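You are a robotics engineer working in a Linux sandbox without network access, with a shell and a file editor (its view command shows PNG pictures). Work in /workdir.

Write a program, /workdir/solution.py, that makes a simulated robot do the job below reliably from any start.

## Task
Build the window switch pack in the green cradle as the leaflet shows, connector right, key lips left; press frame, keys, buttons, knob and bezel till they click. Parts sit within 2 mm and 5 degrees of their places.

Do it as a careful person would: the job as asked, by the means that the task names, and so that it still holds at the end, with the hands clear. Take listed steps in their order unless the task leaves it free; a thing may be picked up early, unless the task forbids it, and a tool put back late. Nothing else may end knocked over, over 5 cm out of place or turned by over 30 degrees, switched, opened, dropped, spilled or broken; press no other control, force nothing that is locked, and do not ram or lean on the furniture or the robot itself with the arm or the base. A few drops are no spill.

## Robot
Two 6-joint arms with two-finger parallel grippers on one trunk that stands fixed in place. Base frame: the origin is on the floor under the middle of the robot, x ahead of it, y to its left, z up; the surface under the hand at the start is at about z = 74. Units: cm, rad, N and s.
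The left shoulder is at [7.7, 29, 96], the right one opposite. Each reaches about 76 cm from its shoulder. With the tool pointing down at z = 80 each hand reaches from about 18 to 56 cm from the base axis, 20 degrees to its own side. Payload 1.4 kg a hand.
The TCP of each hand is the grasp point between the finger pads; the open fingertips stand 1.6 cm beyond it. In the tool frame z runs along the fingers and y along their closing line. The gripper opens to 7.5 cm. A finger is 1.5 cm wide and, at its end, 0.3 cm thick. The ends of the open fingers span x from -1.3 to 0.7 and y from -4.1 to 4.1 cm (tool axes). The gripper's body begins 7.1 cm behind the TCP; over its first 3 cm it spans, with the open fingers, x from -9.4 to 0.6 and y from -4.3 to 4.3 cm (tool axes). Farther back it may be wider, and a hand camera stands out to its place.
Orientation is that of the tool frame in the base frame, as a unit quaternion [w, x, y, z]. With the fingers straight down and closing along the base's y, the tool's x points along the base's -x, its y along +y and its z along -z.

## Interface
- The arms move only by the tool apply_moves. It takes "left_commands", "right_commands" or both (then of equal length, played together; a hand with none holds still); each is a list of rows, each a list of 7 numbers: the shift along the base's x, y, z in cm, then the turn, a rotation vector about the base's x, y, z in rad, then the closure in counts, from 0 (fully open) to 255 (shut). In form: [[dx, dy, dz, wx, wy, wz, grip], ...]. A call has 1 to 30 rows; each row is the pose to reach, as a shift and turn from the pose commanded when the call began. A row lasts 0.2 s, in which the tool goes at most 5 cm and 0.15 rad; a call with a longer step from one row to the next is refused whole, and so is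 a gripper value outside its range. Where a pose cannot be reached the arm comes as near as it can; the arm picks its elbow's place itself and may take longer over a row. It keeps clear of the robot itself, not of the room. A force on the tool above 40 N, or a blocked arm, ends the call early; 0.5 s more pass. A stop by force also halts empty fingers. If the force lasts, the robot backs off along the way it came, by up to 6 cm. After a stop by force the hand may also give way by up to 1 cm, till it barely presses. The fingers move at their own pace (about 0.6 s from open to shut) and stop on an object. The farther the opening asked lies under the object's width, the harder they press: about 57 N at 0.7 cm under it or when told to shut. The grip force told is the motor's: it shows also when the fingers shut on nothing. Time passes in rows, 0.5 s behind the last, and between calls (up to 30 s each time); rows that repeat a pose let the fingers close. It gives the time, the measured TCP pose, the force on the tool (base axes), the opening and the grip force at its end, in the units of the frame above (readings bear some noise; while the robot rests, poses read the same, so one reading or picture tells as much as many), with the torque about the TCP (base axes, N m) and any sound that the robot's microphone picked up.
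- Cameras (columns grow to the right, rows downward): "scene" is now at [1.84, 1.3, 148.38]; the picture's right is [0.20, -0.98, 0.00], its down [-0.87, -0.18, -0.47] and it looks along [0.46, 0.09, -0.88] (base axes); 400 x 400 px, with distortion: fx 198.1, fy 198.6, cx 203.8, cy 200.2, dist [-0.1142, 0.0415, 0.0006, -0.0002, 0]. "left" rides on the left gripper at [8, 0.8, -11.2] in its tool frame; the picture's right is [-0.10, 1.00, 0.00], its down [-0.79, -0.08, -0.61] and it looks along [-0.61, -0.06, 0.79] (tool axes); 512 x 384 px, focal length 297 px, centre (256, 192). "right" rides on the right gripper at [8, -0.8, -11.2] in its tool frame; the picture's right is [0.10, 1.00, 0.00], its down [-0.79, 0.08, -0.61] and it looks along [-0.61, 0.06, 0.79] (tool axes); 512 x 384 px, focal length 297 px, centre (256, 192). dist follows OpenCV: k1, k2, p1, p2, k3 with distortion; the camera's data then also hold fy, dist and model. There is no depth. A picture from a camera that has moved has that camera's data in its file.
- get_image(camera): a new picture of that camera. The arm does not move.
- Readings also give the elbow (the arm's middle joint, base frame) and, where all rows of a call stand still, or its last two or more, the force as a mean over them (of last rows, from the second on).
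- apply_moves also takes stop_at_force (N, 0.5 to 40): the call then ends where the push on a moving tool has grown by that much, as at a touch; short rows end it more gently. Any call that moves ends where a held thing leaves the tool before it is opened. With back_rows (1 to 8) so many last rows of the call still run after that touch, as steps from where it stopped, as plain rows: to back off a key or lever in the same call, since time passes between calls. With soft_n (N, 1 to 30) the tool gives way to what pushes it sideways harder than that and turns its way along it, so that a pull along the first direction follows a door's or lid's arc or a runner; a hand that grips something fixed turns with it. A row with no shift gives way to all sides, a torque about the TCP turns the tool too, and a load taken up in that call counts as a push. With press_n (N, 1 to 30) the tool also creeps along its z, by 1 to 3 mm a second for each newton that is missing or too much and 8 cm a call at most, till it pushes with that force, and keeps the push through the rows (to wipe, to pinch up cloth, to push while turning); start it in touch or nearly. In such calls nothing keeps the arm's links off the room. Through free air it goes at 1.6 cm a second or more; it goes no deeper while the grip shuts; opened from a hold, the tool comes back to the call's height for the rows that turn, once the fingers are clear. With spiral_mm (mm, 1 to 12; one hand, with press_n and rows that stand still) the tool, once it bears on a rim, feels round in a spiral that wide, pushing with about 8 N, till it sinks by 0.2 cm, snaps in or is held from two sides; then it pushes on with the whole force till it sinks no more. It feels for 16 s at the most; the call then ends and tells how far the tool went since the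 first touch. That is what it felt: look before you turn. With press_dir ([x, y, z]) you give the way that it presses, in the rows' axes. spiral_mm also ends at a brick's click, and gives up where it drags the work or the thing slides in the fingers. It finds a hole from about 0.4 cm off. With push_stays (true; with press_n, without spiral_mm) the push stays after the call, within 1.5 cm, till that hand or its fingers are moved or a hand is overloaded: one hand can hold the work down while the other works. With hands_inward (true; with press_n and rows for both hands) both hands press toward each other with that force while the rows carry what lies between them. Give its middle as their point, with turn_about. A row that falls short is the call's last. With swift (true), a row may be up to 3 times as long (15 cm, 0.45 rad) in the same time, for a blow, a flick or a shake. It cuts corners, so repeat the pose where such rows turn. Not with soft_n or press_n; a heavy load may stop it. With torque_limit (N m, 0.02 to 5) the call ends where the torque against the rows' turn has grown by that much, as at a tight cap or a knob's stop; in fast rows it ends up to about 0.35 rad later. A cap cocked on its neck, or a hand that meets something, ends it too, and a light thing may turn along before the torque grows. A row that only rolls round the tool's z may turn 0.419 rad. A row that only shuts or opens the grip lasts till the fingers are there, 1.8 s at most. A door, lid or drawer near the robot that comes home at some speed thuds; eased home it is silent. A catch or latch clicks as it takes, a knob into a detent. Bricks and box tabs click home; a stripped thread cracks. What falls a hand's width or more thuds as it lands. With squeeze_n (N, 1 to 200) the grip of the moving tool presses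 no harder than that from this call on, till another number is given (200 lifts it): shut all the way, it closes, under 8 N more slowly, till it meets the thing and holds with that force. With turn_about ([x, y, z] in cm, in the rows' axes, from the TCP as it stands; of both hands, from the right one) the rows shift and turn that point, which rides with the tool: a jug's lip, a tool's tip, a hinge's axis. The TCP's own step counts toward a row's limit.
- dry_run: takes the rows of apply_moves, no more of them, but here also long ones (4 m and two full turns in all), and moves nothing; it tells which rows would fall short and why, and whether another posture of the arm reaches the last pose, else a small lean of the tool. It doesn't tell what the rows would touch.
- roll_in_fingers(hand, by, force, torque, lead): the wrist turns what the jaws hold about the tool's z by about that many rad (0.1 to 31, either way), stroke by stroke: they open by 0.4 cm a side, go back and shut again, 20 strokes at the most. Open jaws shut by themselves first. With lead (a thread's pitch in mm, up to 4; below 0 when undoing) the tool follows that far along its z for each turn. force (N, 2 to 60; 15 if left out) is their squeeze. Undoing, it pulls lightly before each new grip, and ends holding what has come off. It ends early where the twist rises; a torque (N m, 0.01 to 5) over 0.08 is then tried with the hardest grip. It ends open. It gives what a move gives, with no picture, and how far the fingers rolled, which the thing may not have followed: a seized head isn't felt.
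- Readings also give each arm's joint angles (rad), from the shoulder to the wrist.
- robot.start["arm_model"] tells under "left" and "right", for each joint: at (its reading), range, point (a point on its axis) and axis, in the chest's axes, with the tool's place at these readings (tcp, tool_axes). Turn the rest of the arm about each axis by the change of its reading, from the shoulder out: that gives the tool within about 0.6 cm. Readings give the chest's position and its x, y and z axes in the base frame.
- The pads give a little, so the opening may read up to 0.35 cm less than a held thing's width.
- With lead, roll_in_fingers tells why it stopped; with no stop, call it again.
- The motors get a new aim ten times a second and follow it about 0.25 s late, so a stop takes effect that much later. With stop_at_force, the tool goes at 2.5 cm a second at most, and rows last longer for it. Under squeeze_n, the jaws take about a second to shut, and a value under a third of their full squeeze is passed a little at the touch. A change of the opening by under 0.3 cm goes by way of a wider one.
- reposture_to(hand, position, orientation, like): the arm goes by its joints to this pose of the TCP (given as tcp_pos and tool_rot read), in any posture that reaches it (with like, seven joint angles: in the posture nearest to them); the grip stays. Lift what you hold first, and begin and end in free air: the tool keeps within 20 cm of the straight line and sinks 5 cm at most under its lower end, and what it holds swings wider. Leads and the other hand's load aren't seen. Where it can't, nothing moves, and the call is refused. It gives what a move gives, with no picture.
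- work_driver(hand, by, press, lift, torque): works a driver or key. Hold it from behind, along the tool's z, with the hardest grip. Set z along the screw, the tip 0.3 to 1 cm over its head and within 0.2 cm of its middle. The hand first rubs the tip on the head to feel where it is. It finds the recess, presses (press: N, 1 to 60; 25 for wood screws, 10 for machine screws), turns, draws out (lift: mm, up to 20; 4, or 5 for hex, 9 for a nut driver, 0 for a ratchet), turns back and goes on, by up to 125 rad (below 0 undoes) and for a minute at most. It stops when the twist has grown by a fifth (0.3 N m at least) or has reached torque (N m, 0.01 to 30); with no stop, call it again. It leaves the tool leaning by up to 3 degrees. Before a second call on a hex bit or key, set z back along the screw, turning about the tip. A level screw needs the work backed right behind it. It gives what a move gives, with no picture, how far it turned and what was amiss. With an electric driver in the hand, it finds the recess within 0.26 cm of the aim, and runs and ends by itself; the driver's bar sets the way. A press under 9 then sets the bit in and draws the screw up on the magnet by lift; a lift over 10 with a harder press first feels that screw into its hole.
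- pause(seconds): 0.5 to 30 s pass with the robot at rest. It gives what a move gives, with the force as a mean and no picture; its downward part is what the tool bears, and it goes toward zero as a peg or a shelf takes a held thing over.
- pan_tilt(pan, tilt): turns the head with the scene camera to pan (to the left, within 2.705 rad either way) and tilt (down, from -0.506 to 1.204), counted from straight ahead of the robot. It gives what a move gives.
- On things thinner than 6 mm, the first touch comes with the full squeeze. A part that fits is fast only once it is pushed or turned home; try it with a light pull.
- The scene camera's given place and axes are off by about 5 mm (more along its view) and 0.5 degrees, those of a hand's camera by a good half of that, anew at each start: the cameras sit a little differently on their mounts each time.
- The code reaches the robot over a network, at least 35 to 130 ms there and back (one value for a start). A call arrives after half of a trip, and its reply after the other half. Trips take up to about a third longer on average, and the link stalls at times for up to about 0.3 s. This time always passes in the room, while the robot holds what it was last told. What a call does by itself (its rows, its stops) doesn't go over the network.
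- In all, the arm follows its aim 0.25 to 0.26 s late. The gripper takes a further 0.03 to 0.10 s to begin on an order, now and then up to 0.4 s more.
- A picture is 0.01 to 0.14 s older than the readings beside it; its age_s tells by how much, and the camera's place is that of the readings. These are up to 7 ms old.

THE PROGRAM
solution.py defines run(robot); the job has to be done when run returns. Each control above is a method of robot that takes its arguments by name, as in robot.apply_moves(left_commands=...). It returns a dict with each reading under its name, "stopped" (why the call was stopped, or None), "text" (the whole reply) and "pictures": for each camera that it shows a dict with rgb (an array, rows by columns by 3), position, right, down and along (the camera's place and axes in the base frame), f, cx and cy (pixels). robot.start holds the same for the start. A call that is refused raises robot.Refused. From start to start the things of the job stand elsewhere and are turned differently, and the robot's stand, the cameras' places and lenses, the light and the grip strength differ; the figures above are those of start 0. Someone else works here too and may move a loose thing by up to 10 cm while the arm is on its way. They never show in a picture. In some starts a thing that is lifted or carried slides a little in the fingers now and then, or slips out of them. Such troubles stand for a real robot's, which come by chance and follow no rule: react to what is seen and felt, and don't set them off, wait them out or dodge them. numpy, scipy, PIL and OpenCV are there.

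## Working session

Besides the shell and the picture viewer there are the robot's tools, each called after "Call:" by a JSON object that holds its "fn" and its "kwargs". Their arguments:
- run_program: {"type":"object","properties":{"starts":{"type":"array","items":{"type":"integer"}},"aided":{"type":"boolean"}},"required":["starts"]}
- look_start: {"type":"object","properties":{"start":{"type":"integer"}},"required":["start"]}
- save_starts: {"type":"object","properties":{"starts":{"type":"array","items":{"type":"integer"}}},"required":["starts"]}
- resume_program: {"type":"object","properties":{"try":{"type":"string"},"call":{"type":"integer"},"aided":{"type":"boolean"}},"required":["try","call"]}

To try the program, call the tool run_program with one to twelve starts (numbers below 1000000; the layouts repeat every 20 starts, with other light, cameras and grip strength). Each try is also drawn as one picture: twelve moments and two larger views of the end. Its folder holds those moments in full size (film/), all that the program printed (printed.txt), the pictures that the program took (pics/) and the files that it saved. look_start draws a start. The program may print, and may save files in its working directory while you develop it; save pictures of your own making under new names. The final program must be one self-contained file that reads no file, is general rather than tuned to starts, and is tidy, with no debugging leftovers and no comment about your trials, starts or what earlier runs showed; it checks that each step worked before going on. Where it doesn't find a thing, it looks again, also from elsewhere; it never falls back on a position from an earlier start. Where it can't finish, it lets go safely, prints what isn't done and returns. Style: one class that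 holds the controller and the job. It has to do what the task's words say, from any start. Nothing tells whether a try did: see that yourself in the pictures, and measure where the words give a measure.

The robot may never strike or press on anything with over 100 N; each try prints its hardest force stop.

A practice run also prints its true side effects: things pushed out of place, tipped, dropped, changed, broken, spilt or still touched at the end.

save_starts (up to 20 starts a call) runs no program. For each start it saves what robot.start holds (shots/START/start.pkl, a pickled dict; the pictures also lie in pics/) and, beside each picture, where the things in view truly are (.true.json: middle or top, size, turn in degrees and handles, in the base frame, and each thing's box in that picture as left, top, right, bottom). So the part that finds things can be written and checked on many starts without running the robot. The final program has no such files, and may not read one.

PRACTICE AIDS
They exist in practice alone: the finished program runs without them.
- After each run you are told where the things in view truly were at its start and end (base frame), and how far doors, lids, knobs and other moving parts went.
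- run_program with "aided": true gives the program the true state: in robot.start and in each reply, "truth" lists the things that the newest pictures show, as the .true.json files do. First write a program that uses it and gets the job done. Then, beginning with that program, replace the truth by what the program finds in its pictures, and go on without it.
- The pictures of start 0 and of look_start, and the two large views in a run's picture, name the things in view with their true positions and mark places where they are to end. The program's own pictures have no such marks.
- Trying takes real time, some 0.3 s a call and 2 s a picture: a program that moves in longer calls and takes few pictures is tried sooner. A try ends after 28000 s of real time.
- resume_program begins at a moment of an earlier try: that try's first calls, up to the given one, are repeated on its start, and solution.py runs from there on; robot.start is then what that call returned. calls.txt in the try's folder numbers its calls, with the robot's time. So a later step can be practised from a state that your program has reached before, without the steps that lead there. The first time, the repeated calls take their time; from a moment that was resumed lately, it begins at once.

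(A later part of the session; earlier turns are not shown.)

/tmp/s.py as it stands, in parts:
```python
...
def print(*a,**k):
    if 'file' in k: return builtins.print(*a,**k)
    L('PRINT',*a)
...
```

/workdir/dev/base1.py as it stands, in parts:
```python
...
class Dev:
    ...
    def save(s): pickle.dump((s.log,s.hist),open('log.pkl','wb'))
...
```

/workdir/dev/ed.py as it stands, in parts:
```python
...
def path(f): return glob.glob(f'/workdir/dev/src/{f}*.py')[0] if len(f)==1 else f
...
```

```bash
cd /workdir/dev; cat src/i_job.py
```

```text
    # ---------------------------------------------------------------------------------------------------- handling

    def set_fingers(self, arm, opening):
        """Opens or shuts the fingers while friction holds the arm where it is."""
        arm.opening = opening
        self.send(arm, [arm.joints + 0.3 * arm.lead * self.friction(arm, arm.joints)] * 5)

    def aiming(self, arm, target, point, side, turn, lean):
        """The way a point of the hand goes per cm of height when the shoulder alone lifts it, and a measure for settle
        that tells how far from the target the hand would come down that way.
        """
        way = jacobian(arm.links, self.readings_for(arm, target), moved(target, point))[:3, 1]
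        measure = np.diag([1 / side, 1 / side, 0, 1 / lean, 1 / lean, 1 / turn])
        measure[:2, 2] = -way[:2] / way[2] / side
        return way / way[2], measure

    def sink(self, arm, point, height, tries=1):
        """Lowers a point of the hand to a height by the shoulder alone, which leaves the other joints where they are."""
        for _ in range(tries):
            place, shoulder = moved(self.tool(arm), point), np.eye(6)[1]
            depth = place[2] - height
            if depth < 0.1:
                break
            arm.lead[1] = 1
            start = arm.joints + arm.lead * self.friction(arm, arm.joints) * (0.5, 1, 0, 0.25, 0.5, 0.5)
            turn = -depth / jacobian(arm.links, arm.joints, place)[2, 1]
            self.send(arm, [start + shoulder * (0.85 * arm.drag[0] + turn * part) for part in [*eased(depth / 0.15), 1]])

    def press(self, arm, target, point, force, draw=(0, 0, 0)):
        """Moves straight to the target, bears down with a point of the hand, draws it along if asked to, and eases off.

        All joints give way evenly. Returns where the point has stayed, as seen from its target.
        """
        path = [(tool, 0) for tool in line_between(self.tool(arm), target, 0.2)]
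        path += [(target, load) for load in np.linspace(0, force, 2 + int(force / 3))[1:]]
        path += [(tool, force) for tool in line_between(target, pose(draw) @ target, 0.4)[1:]]
        aims, last = [], arm.joints
        for tool, load in path:
            joints = self.readings_for(arm, tool)
            lever = jacobian(arm.links, joints, moved(tool, point))[2]
            arm.lead, last = np.clip(arm.lead + (joints - last) / 0.002, -1, 1), joints
            aims.append(joints + arm.lead * self.friction(arm, joints) * (0.5, 1, 1, 1, 0.5, 0.5) - lever * load / STIFFNESS)
        with contextlib.suppress(Setback):
            self.send(arm, aims)
        self.send(arm, [(arm.aim + arm.joints) / 2, arm.joints])
        return moved(self.tool(arm), point) - moved(target, point)

    def lift_off(self, arm, height):
        self.glide(arm, raised(self.tool(arm), height), 0.7)

    def inspect(self, plan):
        """Brings the open hand over a part and looks at it from there; tells whether it lies as the plan assumes.

        Glare may spoil that look, so less is asked of a part that has been found anew where it was doubted.
        """
        arm, thing, planned = plan.arm, plan.thing, world(plan.thing)
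        target = planned @ plan.grip
        arm.opening, _ = self.finger_room(target, plan.width, self.besides(thing))
        self.travel(arm, raised(target, HOVER))
        thing.sigma = np.maximum(thing.sigma, leeway(thing.local, 0.3, 0.05, *ROCKING * has_tumbled(thing)))
        view, = self.look([arm], [thing])
        from_above = unit(world(view)[:3, 3] - middle_of(thing))[2] > 0.45
        if thing.kind in LONG:
            if thing.share > 0.5:
                self.turn_right_way(view, thing)
        elif thing.kind == self.stray and from_above and thing.share > (0.5 if "button" in thing.kind else 0.2):
            self.tell_faces(view, thing)
        found_anew = any(norm((tool - target)[:3, 3]) < 1.5 for _, tool in self.failures)
        present = thing.share > (0.15 if found_anew else 0.5)
        if not present:
            self.failures.append((arm, target))
            self.forget(thing, view)
        self.take_stock(view, thing)
        change = offset(planned, world(thing))
        return present and norm(change[:3]) < 1.2 and norm(change[3:]) < 0.3 and self.reach(arm, world(thing) @ plan.grip)[1] > 0

    def pick(self, plan):
        """Takes the part that the hand is over, and lifts it."""
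        arm, thing = plan.arm, plan.thing
        target = world(thing) @ plan.grip
        self.failures.append((arm, target))
        opening, room = self.finger_room(target, plan.width, self.besides(thing))
        top = moved(world(thing), box_corners(thing.shape))[:, 2].max()
        above = np.clip(top + 0.3 - moved(target, finger_points(0))[:, 2].min(), 0.6, 1.4)
        levels = moved(plan.grip, finger_points(0))[:, 2]
        lies_flat = thing.kind in LONG and min(abs(levels.min()), abs(levels.max() - thing.shape.high[2])) < 0.03
        way, measure = self.aiming(arm, target, FINGERTIP, np.clip(0.4 * room, 0.07, 0.2), 0.04, 0.012 if lies_flat else 0.05)
        arm.opening = opening
        level = moved(target, FINGERTIP)[2] - 0.2 * lies_flat
        for _ in range(2):
            for hover in (raised(target, above), pose(0.15 * way) @ target):
                self.glide(arm, hover)
                self.settle(arm, hover, FINGERTIP, measure, 3)
            self.sink(arm, FINGERTIP, level, 3)
            if moved(self.tool(arm), FINGERTIP)[2] > level - 0.45:
                break
        while_open = self.tool(arm)
        self.set_fingers(arm, 0)
        if not self.grips(arm, plan.width):
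            self.set_fingers(arm, opening)
            self.lift_off(arm, 3)
            raise Setback(f"the fingers have not caught the {thing.kind}")
        thing.source, thing.snaps = world(thing), self.snaps
        self.take_hold(arm, plan, while_open)
        self.check_hold(arm, [arm])
        thing.gripped = thing.local
        self.lift_off(arm, 1.5)
        beneath = self.room[0].shape.high[0] + 1 - moved(self.tool(arm) @ thing.local, box_corners(thing.shape))[:, 0].min()
        if beneath > 0:
            self.glide(arm, pose((beneath, 0, 0)) @ self.tool(arm))
        if not self.grips(arm, plan.width):
            raise Setback(f"the {thing.kind} has slipped")
        self.failures.pop()

    def grips(self, arm, width):
        return abs(arm.gap + 0.1 - width) < 0.35

    def take_hold(self, arm, plan, while_open):
        """Hangs the part on the hand, squared and centred by the fingers. The hand may have given way as they shut."""
        thing, jump = plan.thing, offset(while_open, self.tool(arm))
        found = inverse(while_open @ pose(jump[:3] / 2, jump[3:] / 2)) @ world(thing) @ plan.grip
        shift = moved(found, FINGERTIP) * (1, 0, 1)
        thing.local = thing.prior = pose(shift, rotvec(found[:3, :3]) * (0, 1, 0)) @ pose(-FINGERTIP) @ inverse(plan.grip)
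        squeezed = np.abs(thing.local[1, :3]) > 0.9
        thing.play = np.r_[np.where(squeezed, 0.03, 0.15 + norm(jump[:3]) / 2),
                           np.where(squeezed, 0.04, 0.025 if "key" in thing.kind else 0.015)]
        thing.parent, thing.lit, thing.width, arm.held = arm.hand, thing.kind in LONG, plan.width, thing

    def check_hold(self, arm, arms, focus=(), looseness=1.0):
        """Measures how the part sits in the fingers."""
        thing = arm.held
        thing.sigma = thing.play * looseness
        if self.grips(arm, thing.width):
            self.look(arms, [thing, *focus])
        if not self.grips(arm, thing.width) or thing.share < 0.3 and thing.count > 10:
            raise Setback(f"the {thing.kind} has slipped")

    def has_slid(self, arm):
        """Whether the hand's camera shows the part elsewhere than when it was gripped."""
        thing = arm.held
        then, now = (moved(place, thing.shape.middle) for place in (thing.gripped, thing.local))
        aside = norm(np.cross(now - then, unit(then - arm.mount.local[:3, 3])))
        return aside > 0.15 or norm(offset(thing.gripped, thing.local)[3:]) > 0.12

    def let_go(self, arm):
        """Opens the fingers as far as there is room, and lifts the hand."""
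        thing, arm.held = arm.held, None
        self.set_free(thing, self.tool(arm) @ thing.local)
        self.set_fingers(arm, self.finger_room(self.tool(arm), thing.width, self.besides(thing))[0])
        self.lift_off(arm, 3)

    def set_free(self, thing, place):
        """Notes that a part lies on the bench again."""
        thing.parent, thing.local, thing.lit, thing.play = self.bench, inverse(self.bench.local) @ place, True, 0
        self.things = self.besides(thing) + [thing]

    def put_down(self, arm, rest):
        """Puts the held part down for a new grip."""
        thing = arm.held
        target = rest @ inverse(thing.local)
        self.travel(arm, raised(target, 2))
        thing.sigma = thing.play
        self.look([arm], [thing])
        corners = self.load_corners(arm)
        level = moved(rest, box_corners(thing.shape))[:, 2].min() + max(0, TABLE - moved(target, finger_points(0))[:, 2].min())
        self.glide(arm, raised(target, level + 0.1 - moved(target, corners)[:, 2].min()), 0.3)
        self.sink(arm, corners[moved(self.tool(arm), corners)[:, 2].argmin()], level - 0.15)
        self.let_go(arm)
        thing.local = inverse(self.bench.local) @ settled(thing.kind, pose((*world(thing)[:2, 3], rest[2, 3]), rest[:3, :3]))
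        thing.shape, thing.sigma = SHAPES[thing.kind], leeway(thing.local, 0.3, 0.08)
        self.take_stock(*self.look([arm], [thing]))

    def set_aside(self, arm):
        """Puts the held part down where there is room, or else back where it came from."""
        thing = arm.held
        rests, doubts = self.rests_for(thing)
        rests = np.array([thing.source, *rests])
        tools = rests @ inverse(thing.local)
        costs = np.minimum(self.posture_costs(arm, tools), self.posture_costs(arm, raised(tools, 1)) + 3)
        costs += 0.03 * norm((tools - self.tool(arm))[:, :3, 3]) + np.r_[3, doubts]
        costs += 2 * np.maximum(TABLE - carried(tools, finger_points(0))[..., 2].min(1), 0)
        cost, index = cheapest(costs, lambda n: self.crowding_cost(tools[n], thing.width, self.besides(thing)))
        if np.isinf(cost):
            return self.put_down(arm, raised(world(thing), TABLE - moved(self.tool(arm), self.load_corners(arm))[:, 2].min()))
        self.put_down(arm, rests[index])

    def hand_over(self, giver):
        """Passes a flat part that has fallen over to the other hand, which takes it from its top. Returns that arm."""
        self.withdraw(self.other(giver))
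        self.other(giver).opening = OPEN
        plan = self.plan_meeting(giver)
        taker, thing = plan.arm, plan.thing
        self.travel(giver, plan.place @ inverse(thing.local))
        self.travel(taker, plan.place @ plan.grip @ STAND_OFF, insist=True)
        self.glide(taker, plan.place @ plan.grip @ pose((0, 0, -3.5)), 1)
        thing.sigma = np.repeat([0.6, 0.05], 3)
        self.look([taker], [thing])
        self.glide(taker, world(thing) @ plan.grip)
        with contextlib.suppress(Setback):
            self.set_fingers(taker, 0)
        if self.grips(taker, plan.width):
            giver.held = None
            self.take_hold(taker, plan, self.tool(taker))
            thing.play = 2 * thing.play
        empty = giver if taker.held else taker
        self.set_fingers(empty, OPEN)
        self.glide(empty, self.tool(empty) @ STAND_OFF, 1)
        self.withdraw(empty)
        if not taker.held:
            raise Setback(f"the other hand has not caught the {thing.kind}")
        return taker

    def way_home(self, thing):
        """The level way from a thing to the nearer shoulder."""
        return min(((arm.links.base - world(thing)[:3, 3]) * (1, 1, 0) for arm in self.arms), key=norm)

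    def is_remote(self, thing):
        return norm(self.way_home(thing)) > FAR or distance_to(self.room[1:], middle_of(thing)) < 5

    def needs_sliding(self, plan):
        """Whether a part lies too far away or too hemmed in for a grip."""
        if plan.cost < 9 or self.is_remote(plan.thing):
            return plan.cost > 9
        return foot_of(plan.thing) < TABLE + 0.4 and self.awkwardness(plan.thing) > (7 if self.setbacks > 1 else 27)

    def eludes(self, thing):
        """Whether grips keep failing on a long part that touches the mat. It may lean on something."""
        return thing.kind in LONG and foot_of(thing) < TABLE + 0.4 and len(self.failures) > 1

    def slide(self, thing):
        """Slides a part over the mat to where it can be gripped, with a fingertip behind it.

        The bezel may also be drawn by a window, but only lengthwise, as it would tip over otherwise.
        A fingertip that bears on the mat sticks there, unless it is drawn toward the shoulder.
        """
        def hooks(way):
            in_line = edges[np.abs(np.cross(edges - middle, way)[:, 2]) < 0.5]
            for behind in (1, 0.6, 0.3):
                yield middle + way * (((in_line - middle) @ way).min() - behind), way, 0.3
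            if thing.kind == "bezel":
                lengthwise = world(thing)[:3, 0] * np.sign(world(thing)[:3, 0] @ way)
                yield middle + KEY_COLUMN * lengthwise, lengthwise, 0.2

        def room(draw):
            distances = distance_to(self.besides(thing), edges + np.linspace(0.1, 1, 10)[:, None, None] * draw).min(1)
            return min(1.5, distances.min()) - 2 * (distances < 0.05).mean()

        def drawback(way):
            finger_room = min(0.8, distance_to(self.besides(thing), next(hooks(way))[0]))
            climb = -way @ world(thing)[:3, :3] @ np.trunc(1.4 * world(thing)[2, :3])
            return min(self.awkwardness(thing, 5 * way), 15) - 6 * room(5 * way) - 10 * finger_room + 40 * max(climb, 0)

        if thing.kind not in LONG:
            self.stray = thing.kind
        middle, edges, ways = middle_of(thing), moved(world(thing), thing.shape.mids), [unit(self.way_home(thing))]
        if not self.is_remote(thing):
            ways = sorted((rotation((0, 0, turn)) @ ways[0] for turn in np.radians(range(0, 360, 20))), key=drawback)[:6]
        top = edges[:, 2].max()
        level = max(world(thing)[2, 3] - 0.2, TABLE + 0.1) if thing.kind in THIN else top
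        force = 3 if self.is_remote(thing) or thing.kind not in THIN else 0
        for spot, way, swerve in itertools.chain(*map(hooks, ways)):
            draws = [rotation((0, 0, turn)) @ way * length
                     for length in np.linspace(max(norm(self.way_home(thing)) - FAR, 0) + 5, 4, 3) for turn in (0, swerve, -swerve)]
            if self.tap(np.array([*spot[:2], level]), force, max(draws, key=room), top - level):
                return
        raise Setback(f"the {thing.kind} is out of reach")

    def fetch(self, step):
        """Gets a part for the step into a hand, held so that it can be built in. Returns that arm."""
        def candidates():
            loose = [thing for thing in self.things if self.is_loose(thing) and thing.kind == step.kind]
            return [thing for thing in loose if self.over_cradle(thing)] or loose

        if self.setbacks > 1:
            self.search(lambda: set(STANDS).isdisjoint(self.missing()), 2)
        slides = 0
        for _ in range(8):
            if self.setbacks and candidates():
                self.search(lambda: step.kind not in self.missing(), 4)
            if not self.search(candidates):
                raise Setback(f"no {step.kind} is to be seen")
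            plan = min((self.plan(thing, step) for thing in candidates()), key=lambda plan: plan.cost)
            if (slides < 3 or np.isinf(plan.cost)) and self.needs_sliding(plan) or not slides and self.eludes(plan.thing):
                slides += 1
                self.forget(plan.thing)
                self.slide(plan.thing)
            elif np.isinf(plan.cost):
                self.forget(plan.thing)
                raise Setback(f"the {step.kind} is out of reach")
            elif self.inspect(plan):
                self.pick(plan)
                if plan.overturned:
                    self.set_aside(self.hand_over(plan.arm))
                elif plan.rest is None:
                    return plan.arm
                else:
                    self.put_down(plan.arm, plan.rest)
        raise Setback(f"no good grip on the {step.kind}")

    # ---------------------------------------------------------------------------------------------------- building

    def watch(self, worker, point):
        """Brings the other hand's camera to where it sees a point under the worker's hand from the side."""
        arm, tool = self.other(worker), self.tool(worker)
        tools, sights, cost = self.vantages(arm, point, 20, (256, 105), 15000)
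        here = self.tool(arm)
        eye = here @ arm.mount.local
        pixel, depth = project(HAND_CAMERA, point, eye)
        if depth > 0 and (np.abs(pixel - (256, 100)) < (190, 55)).all():
            tools, sights = np.concatenate([tools, [here]]), np.vstack([sights, unit(eye[:3, 3] - point)])
            cost = np.r_[cost, 8 * np.log(norm(eye[:3, 3] - point) / 20) ** 2 - 0.3]
        centres, radii = self.outline(worker, raised(tool, -1.5))
        along = np.clip(sights @ (centres - point).T, 0, 25)
        blocked = (radii - norm(point + sights[:, None] * along[..., None] - centres))[:, radii > 1.7].max(1)
        room = np.min([self.separation(arm, tools, raised(tool, rise)) for rise in (-2.5, 3)], axis=0)
        own_sight = unit(moved(tool, worker.mount.local[:3, 3]) - point)
        cost = (cost + np.maximum(2 - room, 0) ** 2 + np.maximum(blocked + 1, 0) + 3 * (sights @ own_sight) ** 4
                + 8 * np.maximum(0.5 - sights[:, 2], 0))
        for vantage in tools[np.argsort(cost)[:15]]:
            if np.array_equal(vantage, here) and arm.opening == NARROW:
                return
            if self.is_clear(arm, vantage):
                arm.opening = NARROW
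                return self.travel(arm, vantage, insist=True)

    def seated_tool(self, arm, step, height=0.0):
        """The hand's pose in which the held part is so high over its place."""
        return raised(self.seat(step), height) @ inverse(arm.held.local)

    def align(self, arm, step, scatter):
        """Brings the held part just over its place by what both cameras show, and lowers it until it should be caught.

        After a miss, scatter (cm) makes it aim a little differently.
        """
        thing, guides = arm.held, [self.cradle, self.base_of(step)]
        aside = pose((*self.random.normal(0, scatter, 2), 0))
        self.watch(arm, self.seat(step)[:3, 3] + (0, 0, step.entry))
        self.check_hold(arm, self.arms, guides)
        if self.has_slid(arm) and self.setbacks < 3 or self.reach(arm, self.seated_tool(arm, step))[1] < 0:
            raise Setback(f"the {thing.kind} has slid in the fingers")
        thing.prior = thing.local
        way, measure = self.aiming(arm, self.seated_tool(arm, step, step.entry), thing.local[:3, 3], 0.05,
                                   *((0.009, 0.03) if step.kind in LONG else (0.04, 0.07)))
        for round_number in range(6):
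            hover, point = aside @ pose(0.35 * way) @ self.seated_tool(arm, step, step.entry), thing.local[:3, 3]
            miss = moved(hover, point) - moved(self.tool(arm), point)
            if self.is_fast(thing) or round_number and self.settle(arm, hover, point, measure, 0) < 1.1 + 0.15 * round_number:
                break
            if miss[2] > 0.3:
                self.lift_off(arm, miss[2] + 0.7)
            if norm(miss) > 0.5 or miss[2] > 0.3:
                self.glide(arm, hover, 0.3)
            self.settle(arm, hover, point, measure, 4)
            self.check_hold(arm, self.arms, guides, 0.3)
        self.sink(arm, thing.local[:3, 3], self.seat(step)[2, 3] + step.entry - 0.2, 2)

    def insert(self, arm, step):
        """Sets the held part into its place, presses it till it clicks if it is to, and lets it go."""
        thing = arm.held
        thing.shape = SHAPES.get("lifted " + step.kind, thing.shape)
        for attempt in range(4):
            if not attempt or arm.adrift:
                self.travel(arm, self.seated_tool(arm, step, step.entry + 1.8))
            self.align(arm, step, 0.03 * attempt)
            for force in (1, 5, 10, 16, 23):
                *aside, high = self.press(arm, self.seated_tool(arm, step), thing.local[:3, 3], force)
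                entered = high < 0.65 * step.entry and np.hypot(*aside) < 0.55
                if self.is_fast(thing) if step.clicks else entered:
                    return self.let_go(arm)
                if force > 1 and not entered or arm.adrift:
                    break
            if entered:
                return self.let_go(arm)
            self.lift_off(arm, step.entry + 1.5 - min(high, step.entry))
        raise Setback(f"the {step.kind} does not go in")

    def is_fast(self, thing):
        """Whether a click has been heard since the part was taken."""
        return self.snaps > thing.snaps

    def has_clicked(self, step):
        """Whether a click has been heard for each part that needs one, up to this step, and none has popped out since."""
        return self.snaps - self.pops >= sum(thing.step.clicks for thing in self.built) + step.clicks

    def tap(self, spot, force, draw=(0, 0, 0), depth=0):
        """Presses with the shut fingers on a spot, so deep beside a thing, and tells whether it was within reach.

        To draw a far thing along, the hand may lie low and on its side.
        """
        pitches, rolls = ([0, 10, 20, *range(30, 70, 3)], range(-60, 61, 15)) if any(draw) else (range(0, 46, 5), [0])
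        yaws, pitches, rolls = np.radians(list(itertools.product(range(0, 360, 5), pitches, rolls))).T
        turns = tool_turn(yaws, pitches) @ [rotation((0, 0, roll)) for roll in rolls]
        tips = np.c_[-np.clip(turns[:, 2, :2] / 0.3, -1, 1) * (0.4, 0.2), np.full(len(turns), FINGER_END)]
        tools = np.array([pose(spot - turn @ tip, turn) for turn, tip in zip(turns, tips)])

        def crowding(_, k):
            way = np.linspace(0, 1, 7)[:, None, None] * draw - (0, 0, 1.2 * any(draw))
            points, centres = moved(tools[k], finger_points(0)), moved(tools[k], HAND_SPHERES[:, :3])
            finger_room = distance_to(self.things, points[points[:, 2] > spot[2] + 0.5] + way).min()
            return 4 * max(0.5 - min(finger_room, (distance_to(self.things, centres + way) - HAND_SPHERES[:, 3]).min()), 0)

        flatness = 8 * any(draw) * (1 + turns[:, 2, 2])
        cost, (side, k) = cheapest(np.array([self.posture_costs(arm, tools) + flatness for arm in self.arms]), crowding)
        if np.isinf(cost):
            return False
        arm, hover = self.arms[side], raised(tools[k], depth + 0.6)
        arm.opening = 0
        self.travel(arm, raised(hover, 1.6))
        self.look([arm])
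        self.glide(arm, hover)
        self.settle(arm, hover, tips[k], np.diag([7, 7, 0, 10, 10, 10]), 3)
        self.press(arm, raised(tools[k], -0.1), tips[k], force, draw)
        self.glide(arm, raised(self.tool(arm), 0.3) @ pose((0, 0, -4 if any(draw) else -2.5)))
        return True

    def seat_error(self, thing, step):
        """Looks at a part that should be in its place; returns how far from it its corners are, or None if it is not seen."""
        seat, corners, was_lost = self.seat(step), box_corners(thing.shape), not among(thing, self.things)
        self.set_free(thing, seat)
        thing.sigma = np.array([0.13, 0.13, 0.3, 0.05, 0.04, 0.03])
        views = self.look(self.arms, [thing, self.cradle])
        thing.local = raised(thing.local, max(0, seat[2, 3] - world(thing)[2, 3]))
        if thing.share > 0.5 and sum(explained(view, thing) for view in views) > 0:
            return moved(inverse(seat) @ world(thing), corners) - corners
        if was_lost:
            self.forget(thing)
        return None

    def secure(self, thing, step):
        """Presses a part that has left the hand at its place until it is home, and tells whether it is."""
        def is_home():
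            return self.has_clicked(step) if step.clicks else error[:, 2].mean() < 0.2 and error[:, 2].max() < 0.35

        if step.clicks and self.has_clicked(step):
            return True
        for force, spot in [*itertools.product((12, 22) if step.clicks else (3,), PRESS_SPOTS[step.kind.split()[-1]]), (0, None)]:
            error = self.seat_error(thing, step)
            if error is None or norm(error[:, :2]).mean() > 0.3:
                return False
            if force and not is_home():
                self.tap(moved(world(thing), spot), force)
            if is_home():
                return True
        if self.pops:
            self.mend(step)
        return is_home()

    def mend(self, step):
        """Sees to an earlier part that has popped out: it is pressed home again or, if it is gone, left to be built in anew."""
        clicked = [thing for thing in reversed(self.built) if thing.step.clicks]
        arm = self.view_point(world(self.cradle)[:3, 3], 20)
        if arm and clicked:
            self.look([arm], clicked)
            gone = min(clicked, key=lambda thing: thing.share + (thing.count < 12))
            if gone.share < 0.25 and gone.count >= 12:
                self.built = [thing for thing in self.built if thing is not gone]
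                self.stray = gone.kind
                self.forget(gone)
        for thing in clicked:
            if not self.has_clicked(step):
                self.tap(moved(world(thing), PRESS_SPOTS[thing.kind.split()[-1]][0]), 12)

    def record(self, thing, step):
        """Makes a part that is home a piece of the pack, and drops what it covers from the map."""
        base, seat = self.base_of(step), self.seat(step)
        guides = any(later.base == step.kind for later in STEPS)
        thing.parent, thing.local, thing.step = base, inverse(world(base)) @ seat, step
        thing.sigma = np.array([0.03, 0.03, 0.01, 0.001, 0.001, 0.004]) if guides else None
        covered = [old for old in self.built if old.kind in ("board", "pad") and step.kind == "frame"
                   or old.kind == "pusher" and norm(old.step.seat[:2, 3] - step.seat[:2, 3]) < 0.1]
        self.things = [other for other in self.besides(thing) if not among(other, covered)] + [thing]
        self.built.append(thing)

    def recover(self):
        """Takes the arms apart and empties the hands after a setback."""
        self.note(self.robot.pause(seconds=0.5))
        for arm in sorted(self.arms, key=lambda arm: arm.held is not None) * 2:
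            if (arm.adrift or self.other(arm).adrift) and self.separation(arm, self.tool(arm)) < 3:
                with contextlib.suppress(Setback):
                    self.back_away(arm)
                    self.withdraw(arm)
        for arm in self.arms:
            self.hand_nodes(arm)
            if arm.held and self.is_fast(arm.held):
                self.let_go(arm)
            elif arm.held and arm.gap > min(0.3, arm.held.width - 0.3):
                thing = arm.held
                self.set_aside(arm)
                if self.setbacks > 1:
                    self.forget(thing)
            elif arm.held:
                self.forget(arm.held)
                arm.held = None

    def get_ready(self):
        for choice in (0, 0, 1, 0, 2):
            try:
                self.find_bench(choice)
                return self.calibrate_arms()
            except self.mishaps as setback:
                print(f"Looking again: {setback}.")
        raise Setback("the cradle was not found")

    def over_cradle(self, thing):
        return (np.abs(moved(inverse(self.bench.local), world(thing)[:3, 3])[:2]) < (8, 3.5)).all()

    def build_in(self, step):
        """Does one step. A part that was lost over the cradle may have dropped into its place."""
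        thing, self.failures = None, []
        for self.setbacks in range(8):
            try:
                if self.setbacks:
                    self.stray = step.kind
                    self.recover()
                if thing and self.over_cradle(thing) and self.secure(thing, step):
                    return self.record(thing, step)
                thing = None
                arm = self.fetch(step)
                thing = arm.held
                self.insert(arm, step)
                if self.secure(thing, step):
                    return self.record(thing, step)
                thing = None
                raise Setback(f"the {step.kind} is not home")
            except self.mishaps as setback:
                print(f"Trying again: {setback}.")
        raise Setback(f"the {step.kind} could not be built in")

    def steps_left(self):
        return [step for step in STEPS if not among(step, [thing.step for thing in self.built])]

    def build(self):
        try:
            self.get_ready()
            self.search(lambda: set(LONG).isdisjoint(self.missing()), 5)
            while self.steps_left():
                self.build_in(self.steps_left()[0])
            print("The switch pack is built.")
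        except self.mishaps as setback:
            print(f"Giving up: {setback}. Not done: {', '.join(step.kind for step in self.steps_left())}.")
            with contextlib.suppress(*self.mishaps):
                self.recover()
        for arm in self.arms:
            with contextlib.suppress(*self.mishaps):
                self.withdraw(arm)
```

```bash
cd /workdir/runs/041_start211; cat > /workdir/dev/sheet.py <<'E'
import sys,glob,os,re
from PIL import Image,ImageDraw
run,lo,hi,step=sys.argv[1],int(sys.argv[2]),int(sys.argv[3]),int(sys.argv[4])
cols=int(sys.argv[5]) if len(sys.argv)>5 else 5
fs=sorted([(int(os.path.basename(f).split('_')[0]),f) for f in glob.glob(f'/workdir/runs/{run}/pics/*.png')])
fs=[x for x in fs if lo<=x[0]<=hi][::step]
w=1600//cols;h=w*3//4
im=Image.new('RGB',(cols*w,h*((len(fs)+cols-1)//cols)))
for i,(n,f) in enumerate(fs):
    p=Image.open(f).convert('RGB').resize((w,h));ImageDraw.Draw(p).text((2,2),os.path.basename(f),fill=(255,255,0))
    im.paste(p,(i%cols*w,i//cols*h))
im.save('/workdir/dev/sheet.png');print(len(fs))
E
python3 /workdir/dev/sheet.py 041_start211 760 1060 3 6; grep -n "" calls.txt | awk '$1 ~ /^(7[6-9]0|8[0-9]0|9[0-9]0|10[0-9]0):/' | tr '\n' ';'
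```

```text
31
760:760 1558.2 s apply_moves;770:770 1571.5 s get_image;780:780 1584.6 s apply_moves;790:790 1596.5 s apply_moves;800:800 1611.0 s apply_moves;810:810 1622.3 s apply_moves;820:820 1637.7 s apply_moves;830:830 1650.1 s apply_moves;840:840 1673.3 s apply_moves;850:850 1705.5 s apply_moves;860:860 1727.3 s apply_moves;870:870 1740.6 s apply_moves;880:880 1752.3 s get_image;890:890 1769.8 s apply_moves;900:900 1783.1 s get_image;910:910 1797.1 s apply_moves;920:920 1821.1 s apply_moves;930:930 1848.9 s apply_moves;940:940 1868.8 s get_image;950:950 1885.2 s apply_moves;960:960 1899.1 s apply_moves;970:970 1914.3 s apply_moves;980:980 1927.7 s apply_moves;990:990 1941.0 s apply_moves;1000:1000 1962.5 s get_image;1010:1010 1986.1 s get_image;1020:1020 2016.6 s apply_moves;1030:1030 2030.2 s apply_moves;1040:1040 2043.3 s get_image;1050:1050 2059.2 s apply_moves;1060:1060 2072.5 s get_image;1070:1070 2087.8 s apply_moves;1080:1080 2110.0 s get_image;1090:1090 2138.2 s get_image;
```

View /workdir/dev/sheet.png

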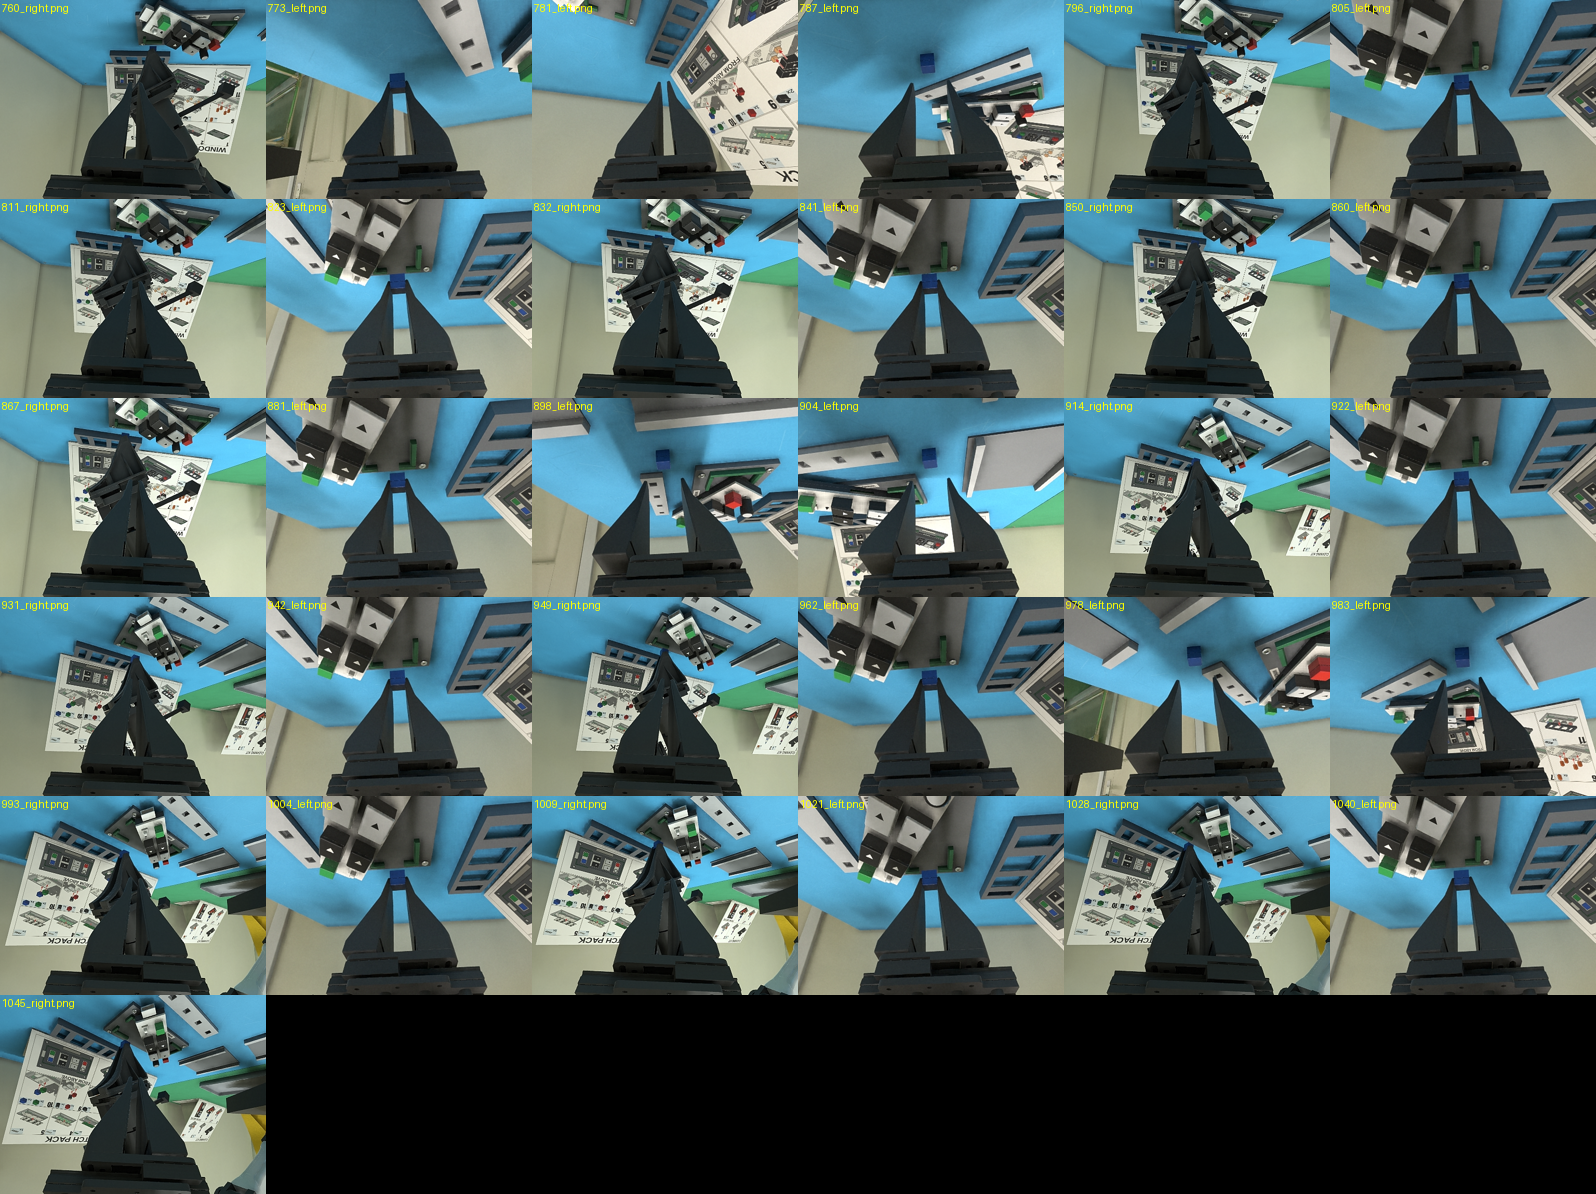

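```bash
cd /workdir/runs/041_start211; python3 /workdir/dev/sheet.py 041_start211 620 725 1 6; grep -n "" calls.txt | sed -n 630,700p | awk '{printf "%s %s %s; ", $1,$2,$4}' | sed 's/[0-9]*://g; s/apply_moves/m/g'
```

```text
31
630 1362.0 get_image; 631 1365.1 m; 632 1366.4 m; 633 1367.6 m; 634 1368.9 m; 635 1369.0 get_image; 636 1369.2 get_image; 637 1371.9 m; 638 1373.8 m; 639 1375.0 m; 640 1376.3 m; 641 1377.5 m; 642 1377.6 get_image; 643 1377.8 get_image; 644 1380.1 m; 645 1381.3 m; 646 1382.7 m; 647 1382.8 get_image; 648 1382.9 get_image; 649 1385.6 m; 650 1386.8 m; 651 1387.0 get_image; 652 1387.1 get_image; 653 1389.4 m; 654 1390.7 m; 655 1391.9 m; 656 1392.0 get_image; 657 1392.2 get_image; 658 1394.5 m; 659 1395.9 m; 660 1397.1 m; 661 1398.6 m; 662 1398.7 get_image; 663 1398.9 get_image; 664 1401.8 m; 665 1403.8 m; 666 1404.9 m; 667 1407.5 m; 668 1408.6 m; 669 1410.7 m; 670 1412.6 m; 671 1412.7 get_image; 672 1412.9 get_image; 673 1416.1 m; 674 1416.2 get_image; 675 1416.4 get_image; 676 1419.1 m; 677 1421.0 m; 678 1422.2 m; 679 1422.4 get_image; 680 1422.5 get_image; 681 1425.5 m; 682 1427.3 m; 683 1428.4 m; 684 1431.2 m; 685 1432.3 m; 686 1434.3 m; 687 1434.6 get_image; 688 1434.7 get_image; 689 1438.0 m; 690 1439.2 m; 691 1440.5 m; 692 1440.7 get_image; 693 1440.8 get_image; 694 1443.4 m; 695 1445.1 m; 696 1446.1 m; 697 1448.4 m; 698 1449.5 m; 699 1451.7 m; 700 1452.0 get_image; 
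```

View /workdir/dev/sheet.png

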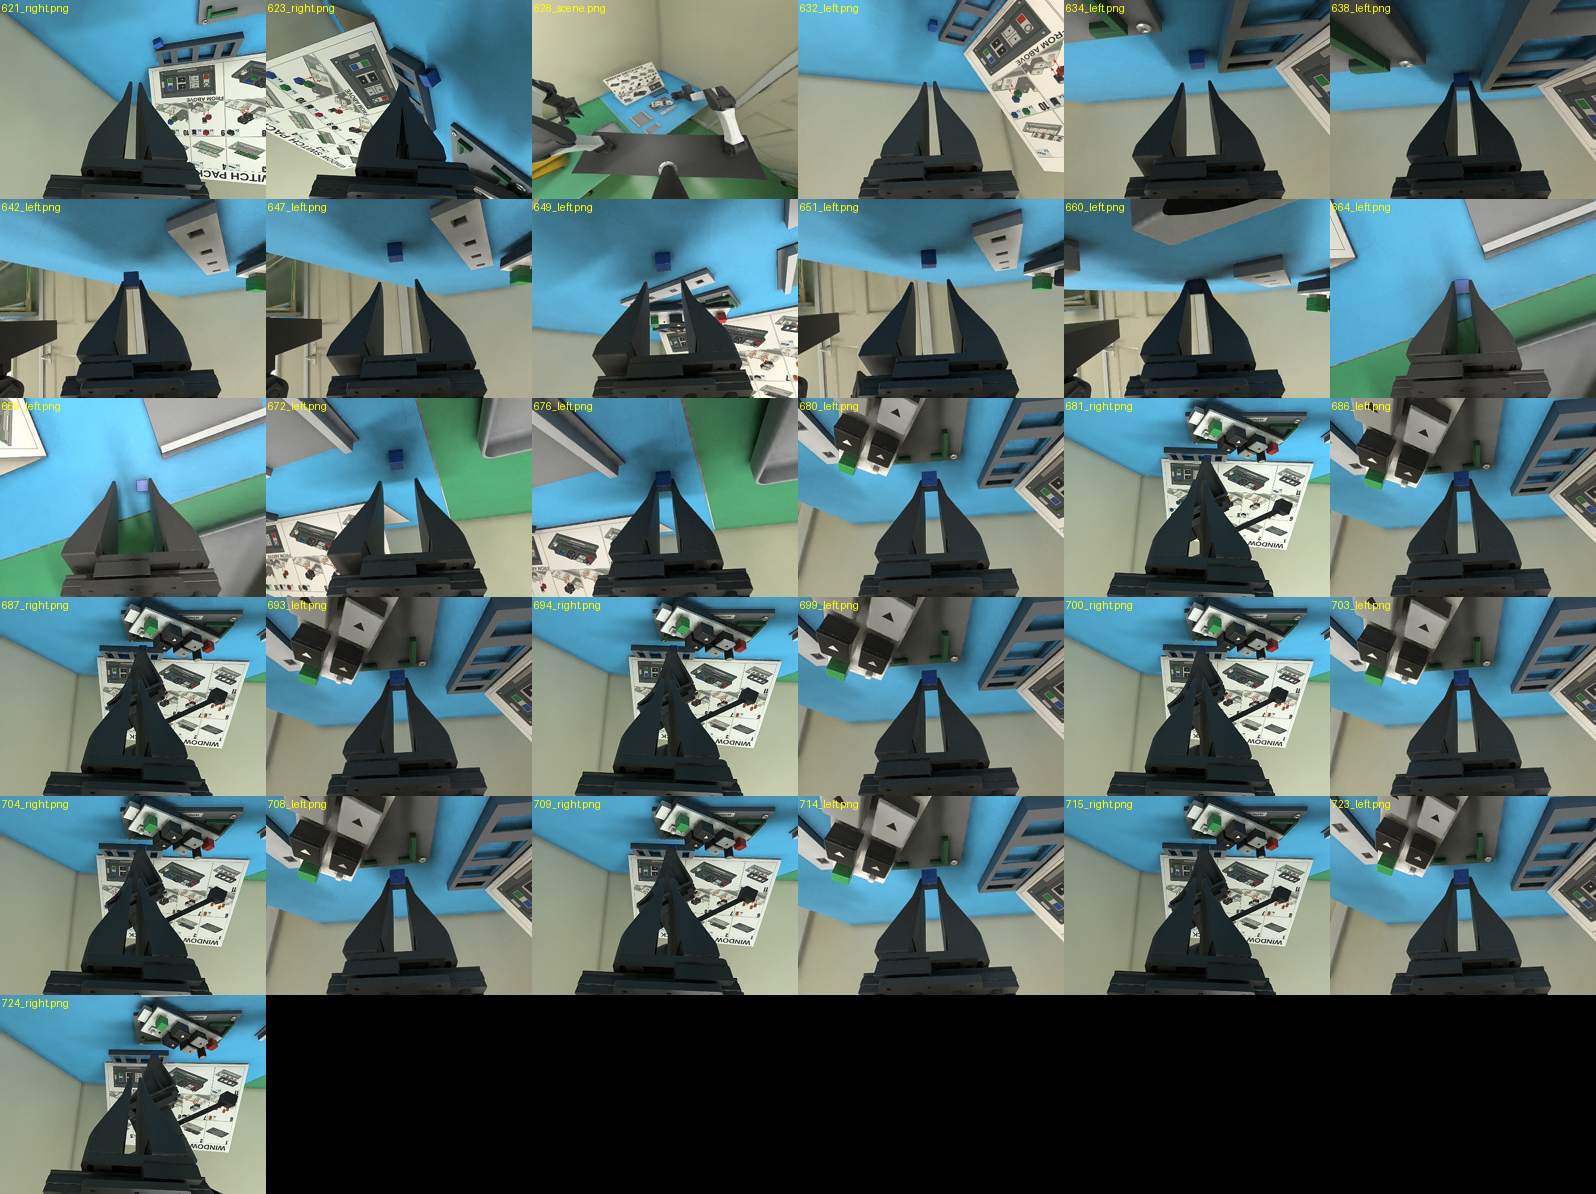

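```bash
cd /workdir/runs/041_start211; python3 /workdir/dev/sheet.py 041_start211 560 626 1 5; grep -n "" calls.txt | sed -n 530,585p | awk '{printf "%s %s %s; ", $1,$2,$4}' | sed 's/[0-9]*://g; s/apply_moves/m/g'
```

```text
14
530 1111.6 get_image; 531 1119.9 m; 532 1120.0 get_image; 533 1122.6 m; 534 1123.8 m; 535 1125.1 m; 536 1131.7 m; 537 1132.8 m; 538 1135.8 m; 539 1136.0 get_image; 540 1141.1 m; 541 1141.3 get_image; 542 1147.6 m; 543 1153.7 m; 544 1153.8 get_image; 545 1156.3 m; 546 1157.6 m; 547 1158.9 m; 548 1160.2 m; 549 1163.2 m; 550 1164.5 m; 551 1165.8 m; 552 1167.0 m; 553 1170.9 m; 554 1174.7 m; 555 1178.0 m; 556 1181.3 m; 557 1182.9 m; 558 1184.6 m; 559 1186.6 m; 560 1187.8 pause; 561 1195.3 m; 562 1199.9 m; 563 1204.2 m; 564 1204.4 get_image; 565 1206.3 m; 566 1212.4 m; 567 1213.4 m; 568 1216.5 m; 569 1216.7 get_image; 570 1222.2 m; 571 1222.4 get_image; 572 1230.6 m; 573 1230.8 get_image; 574 1232.9 m; 575 1238.5 m; 576 1239.6 m; 577 1242.8 m; 578 1243.0 get_image; 579 1247.0 m; 580 1250.6 m; 581 1255.5 m; 582 1255.7 get_image; 583 1260.3 m; 584 1260.4 get_image; 585 1264.1 m; 
```

View /workdir/dev/sheet.png

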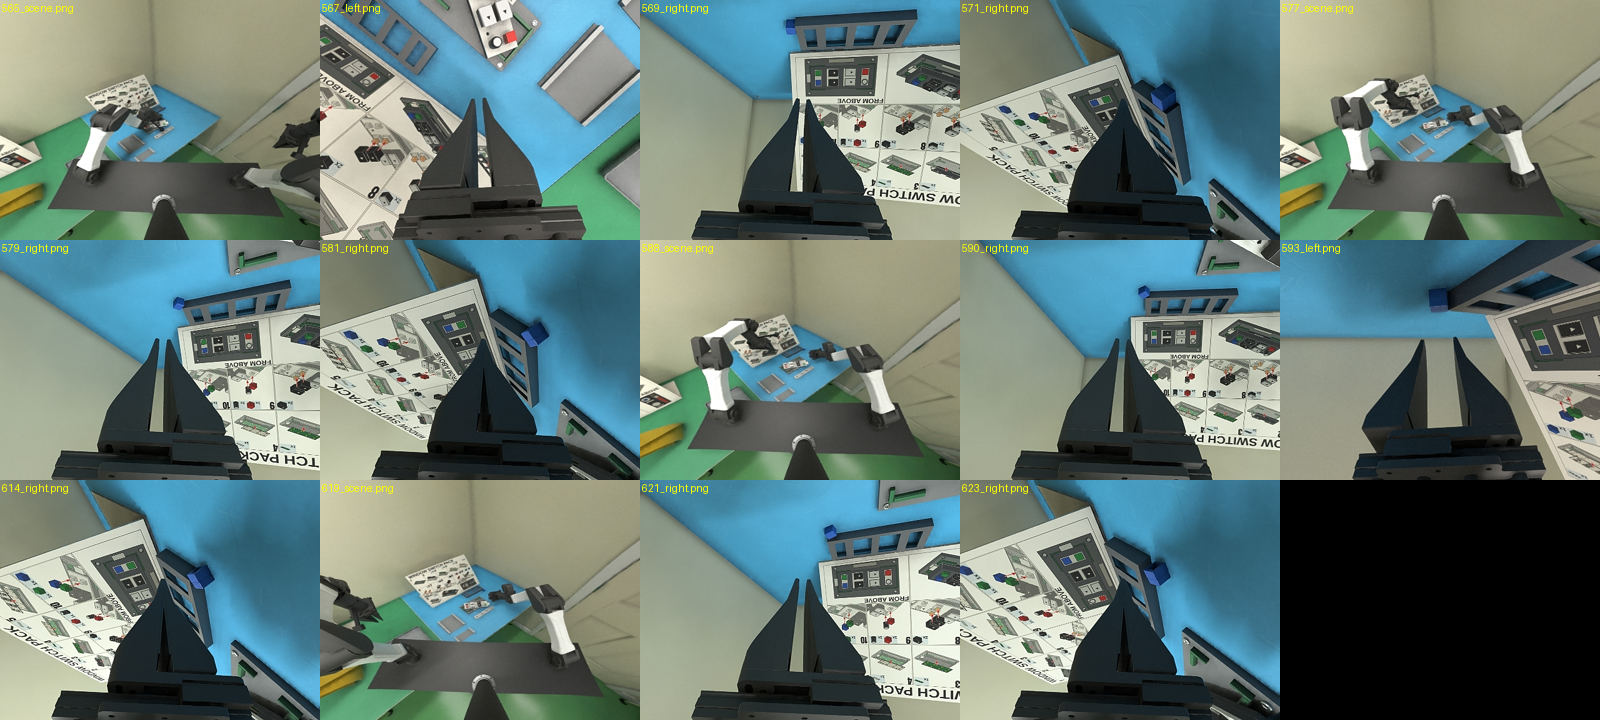

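```bash
cd /workdir/runs/041_start211; python3 /workdir/dev/sheet.py 041_start211 536 579 1 4; grep -n "" calls.txt | sed -n 490,530p | awk '{printf "%s %s %s; ", $1,$2,$4}' | sed 's/[0-9]*://g; s/apply_moves/m/g'
```

```text
13
490 1026.7 m; 491 1028.0 m; 492 1029.2 m; 493 1029.4 get_image; 494 1029.6 get_image; 495 1031.7 m; 496 1033.0 m; 497 1033.1 get_image; 498 1033.2 get_image; 499 1035.8 m; 500 1037.7 m; 501 1038.7 m; 502 1040.6 m; 503 1041.6 m; 504 1043.8 m; 505 1044.9 m; 506 1046.5 m; 507 1048.6 m; 508 1053.3 m; 509 1059.2 m; 510 1059.4 get_image; 511 1061.5 m; 512 1065.8 m; 513 1070.0 m; 514 1071.1 m; 515 1074.1 m; 516 1074.3 get_image; 517 1079.4 m; 518 1079.6 get_image; 519 1085.5 m; 520 1085.6 get_image; 521 1091.8 m; 522 1091.9 get_image; 523 1094.0 m; 524 1097.9 m; 525 1101.8 m; 526 1102.8 m; 527 1105.9 m; 528 1106.1 get_image; 529 1111.4 m; 530 1111.6 get_image; 
```

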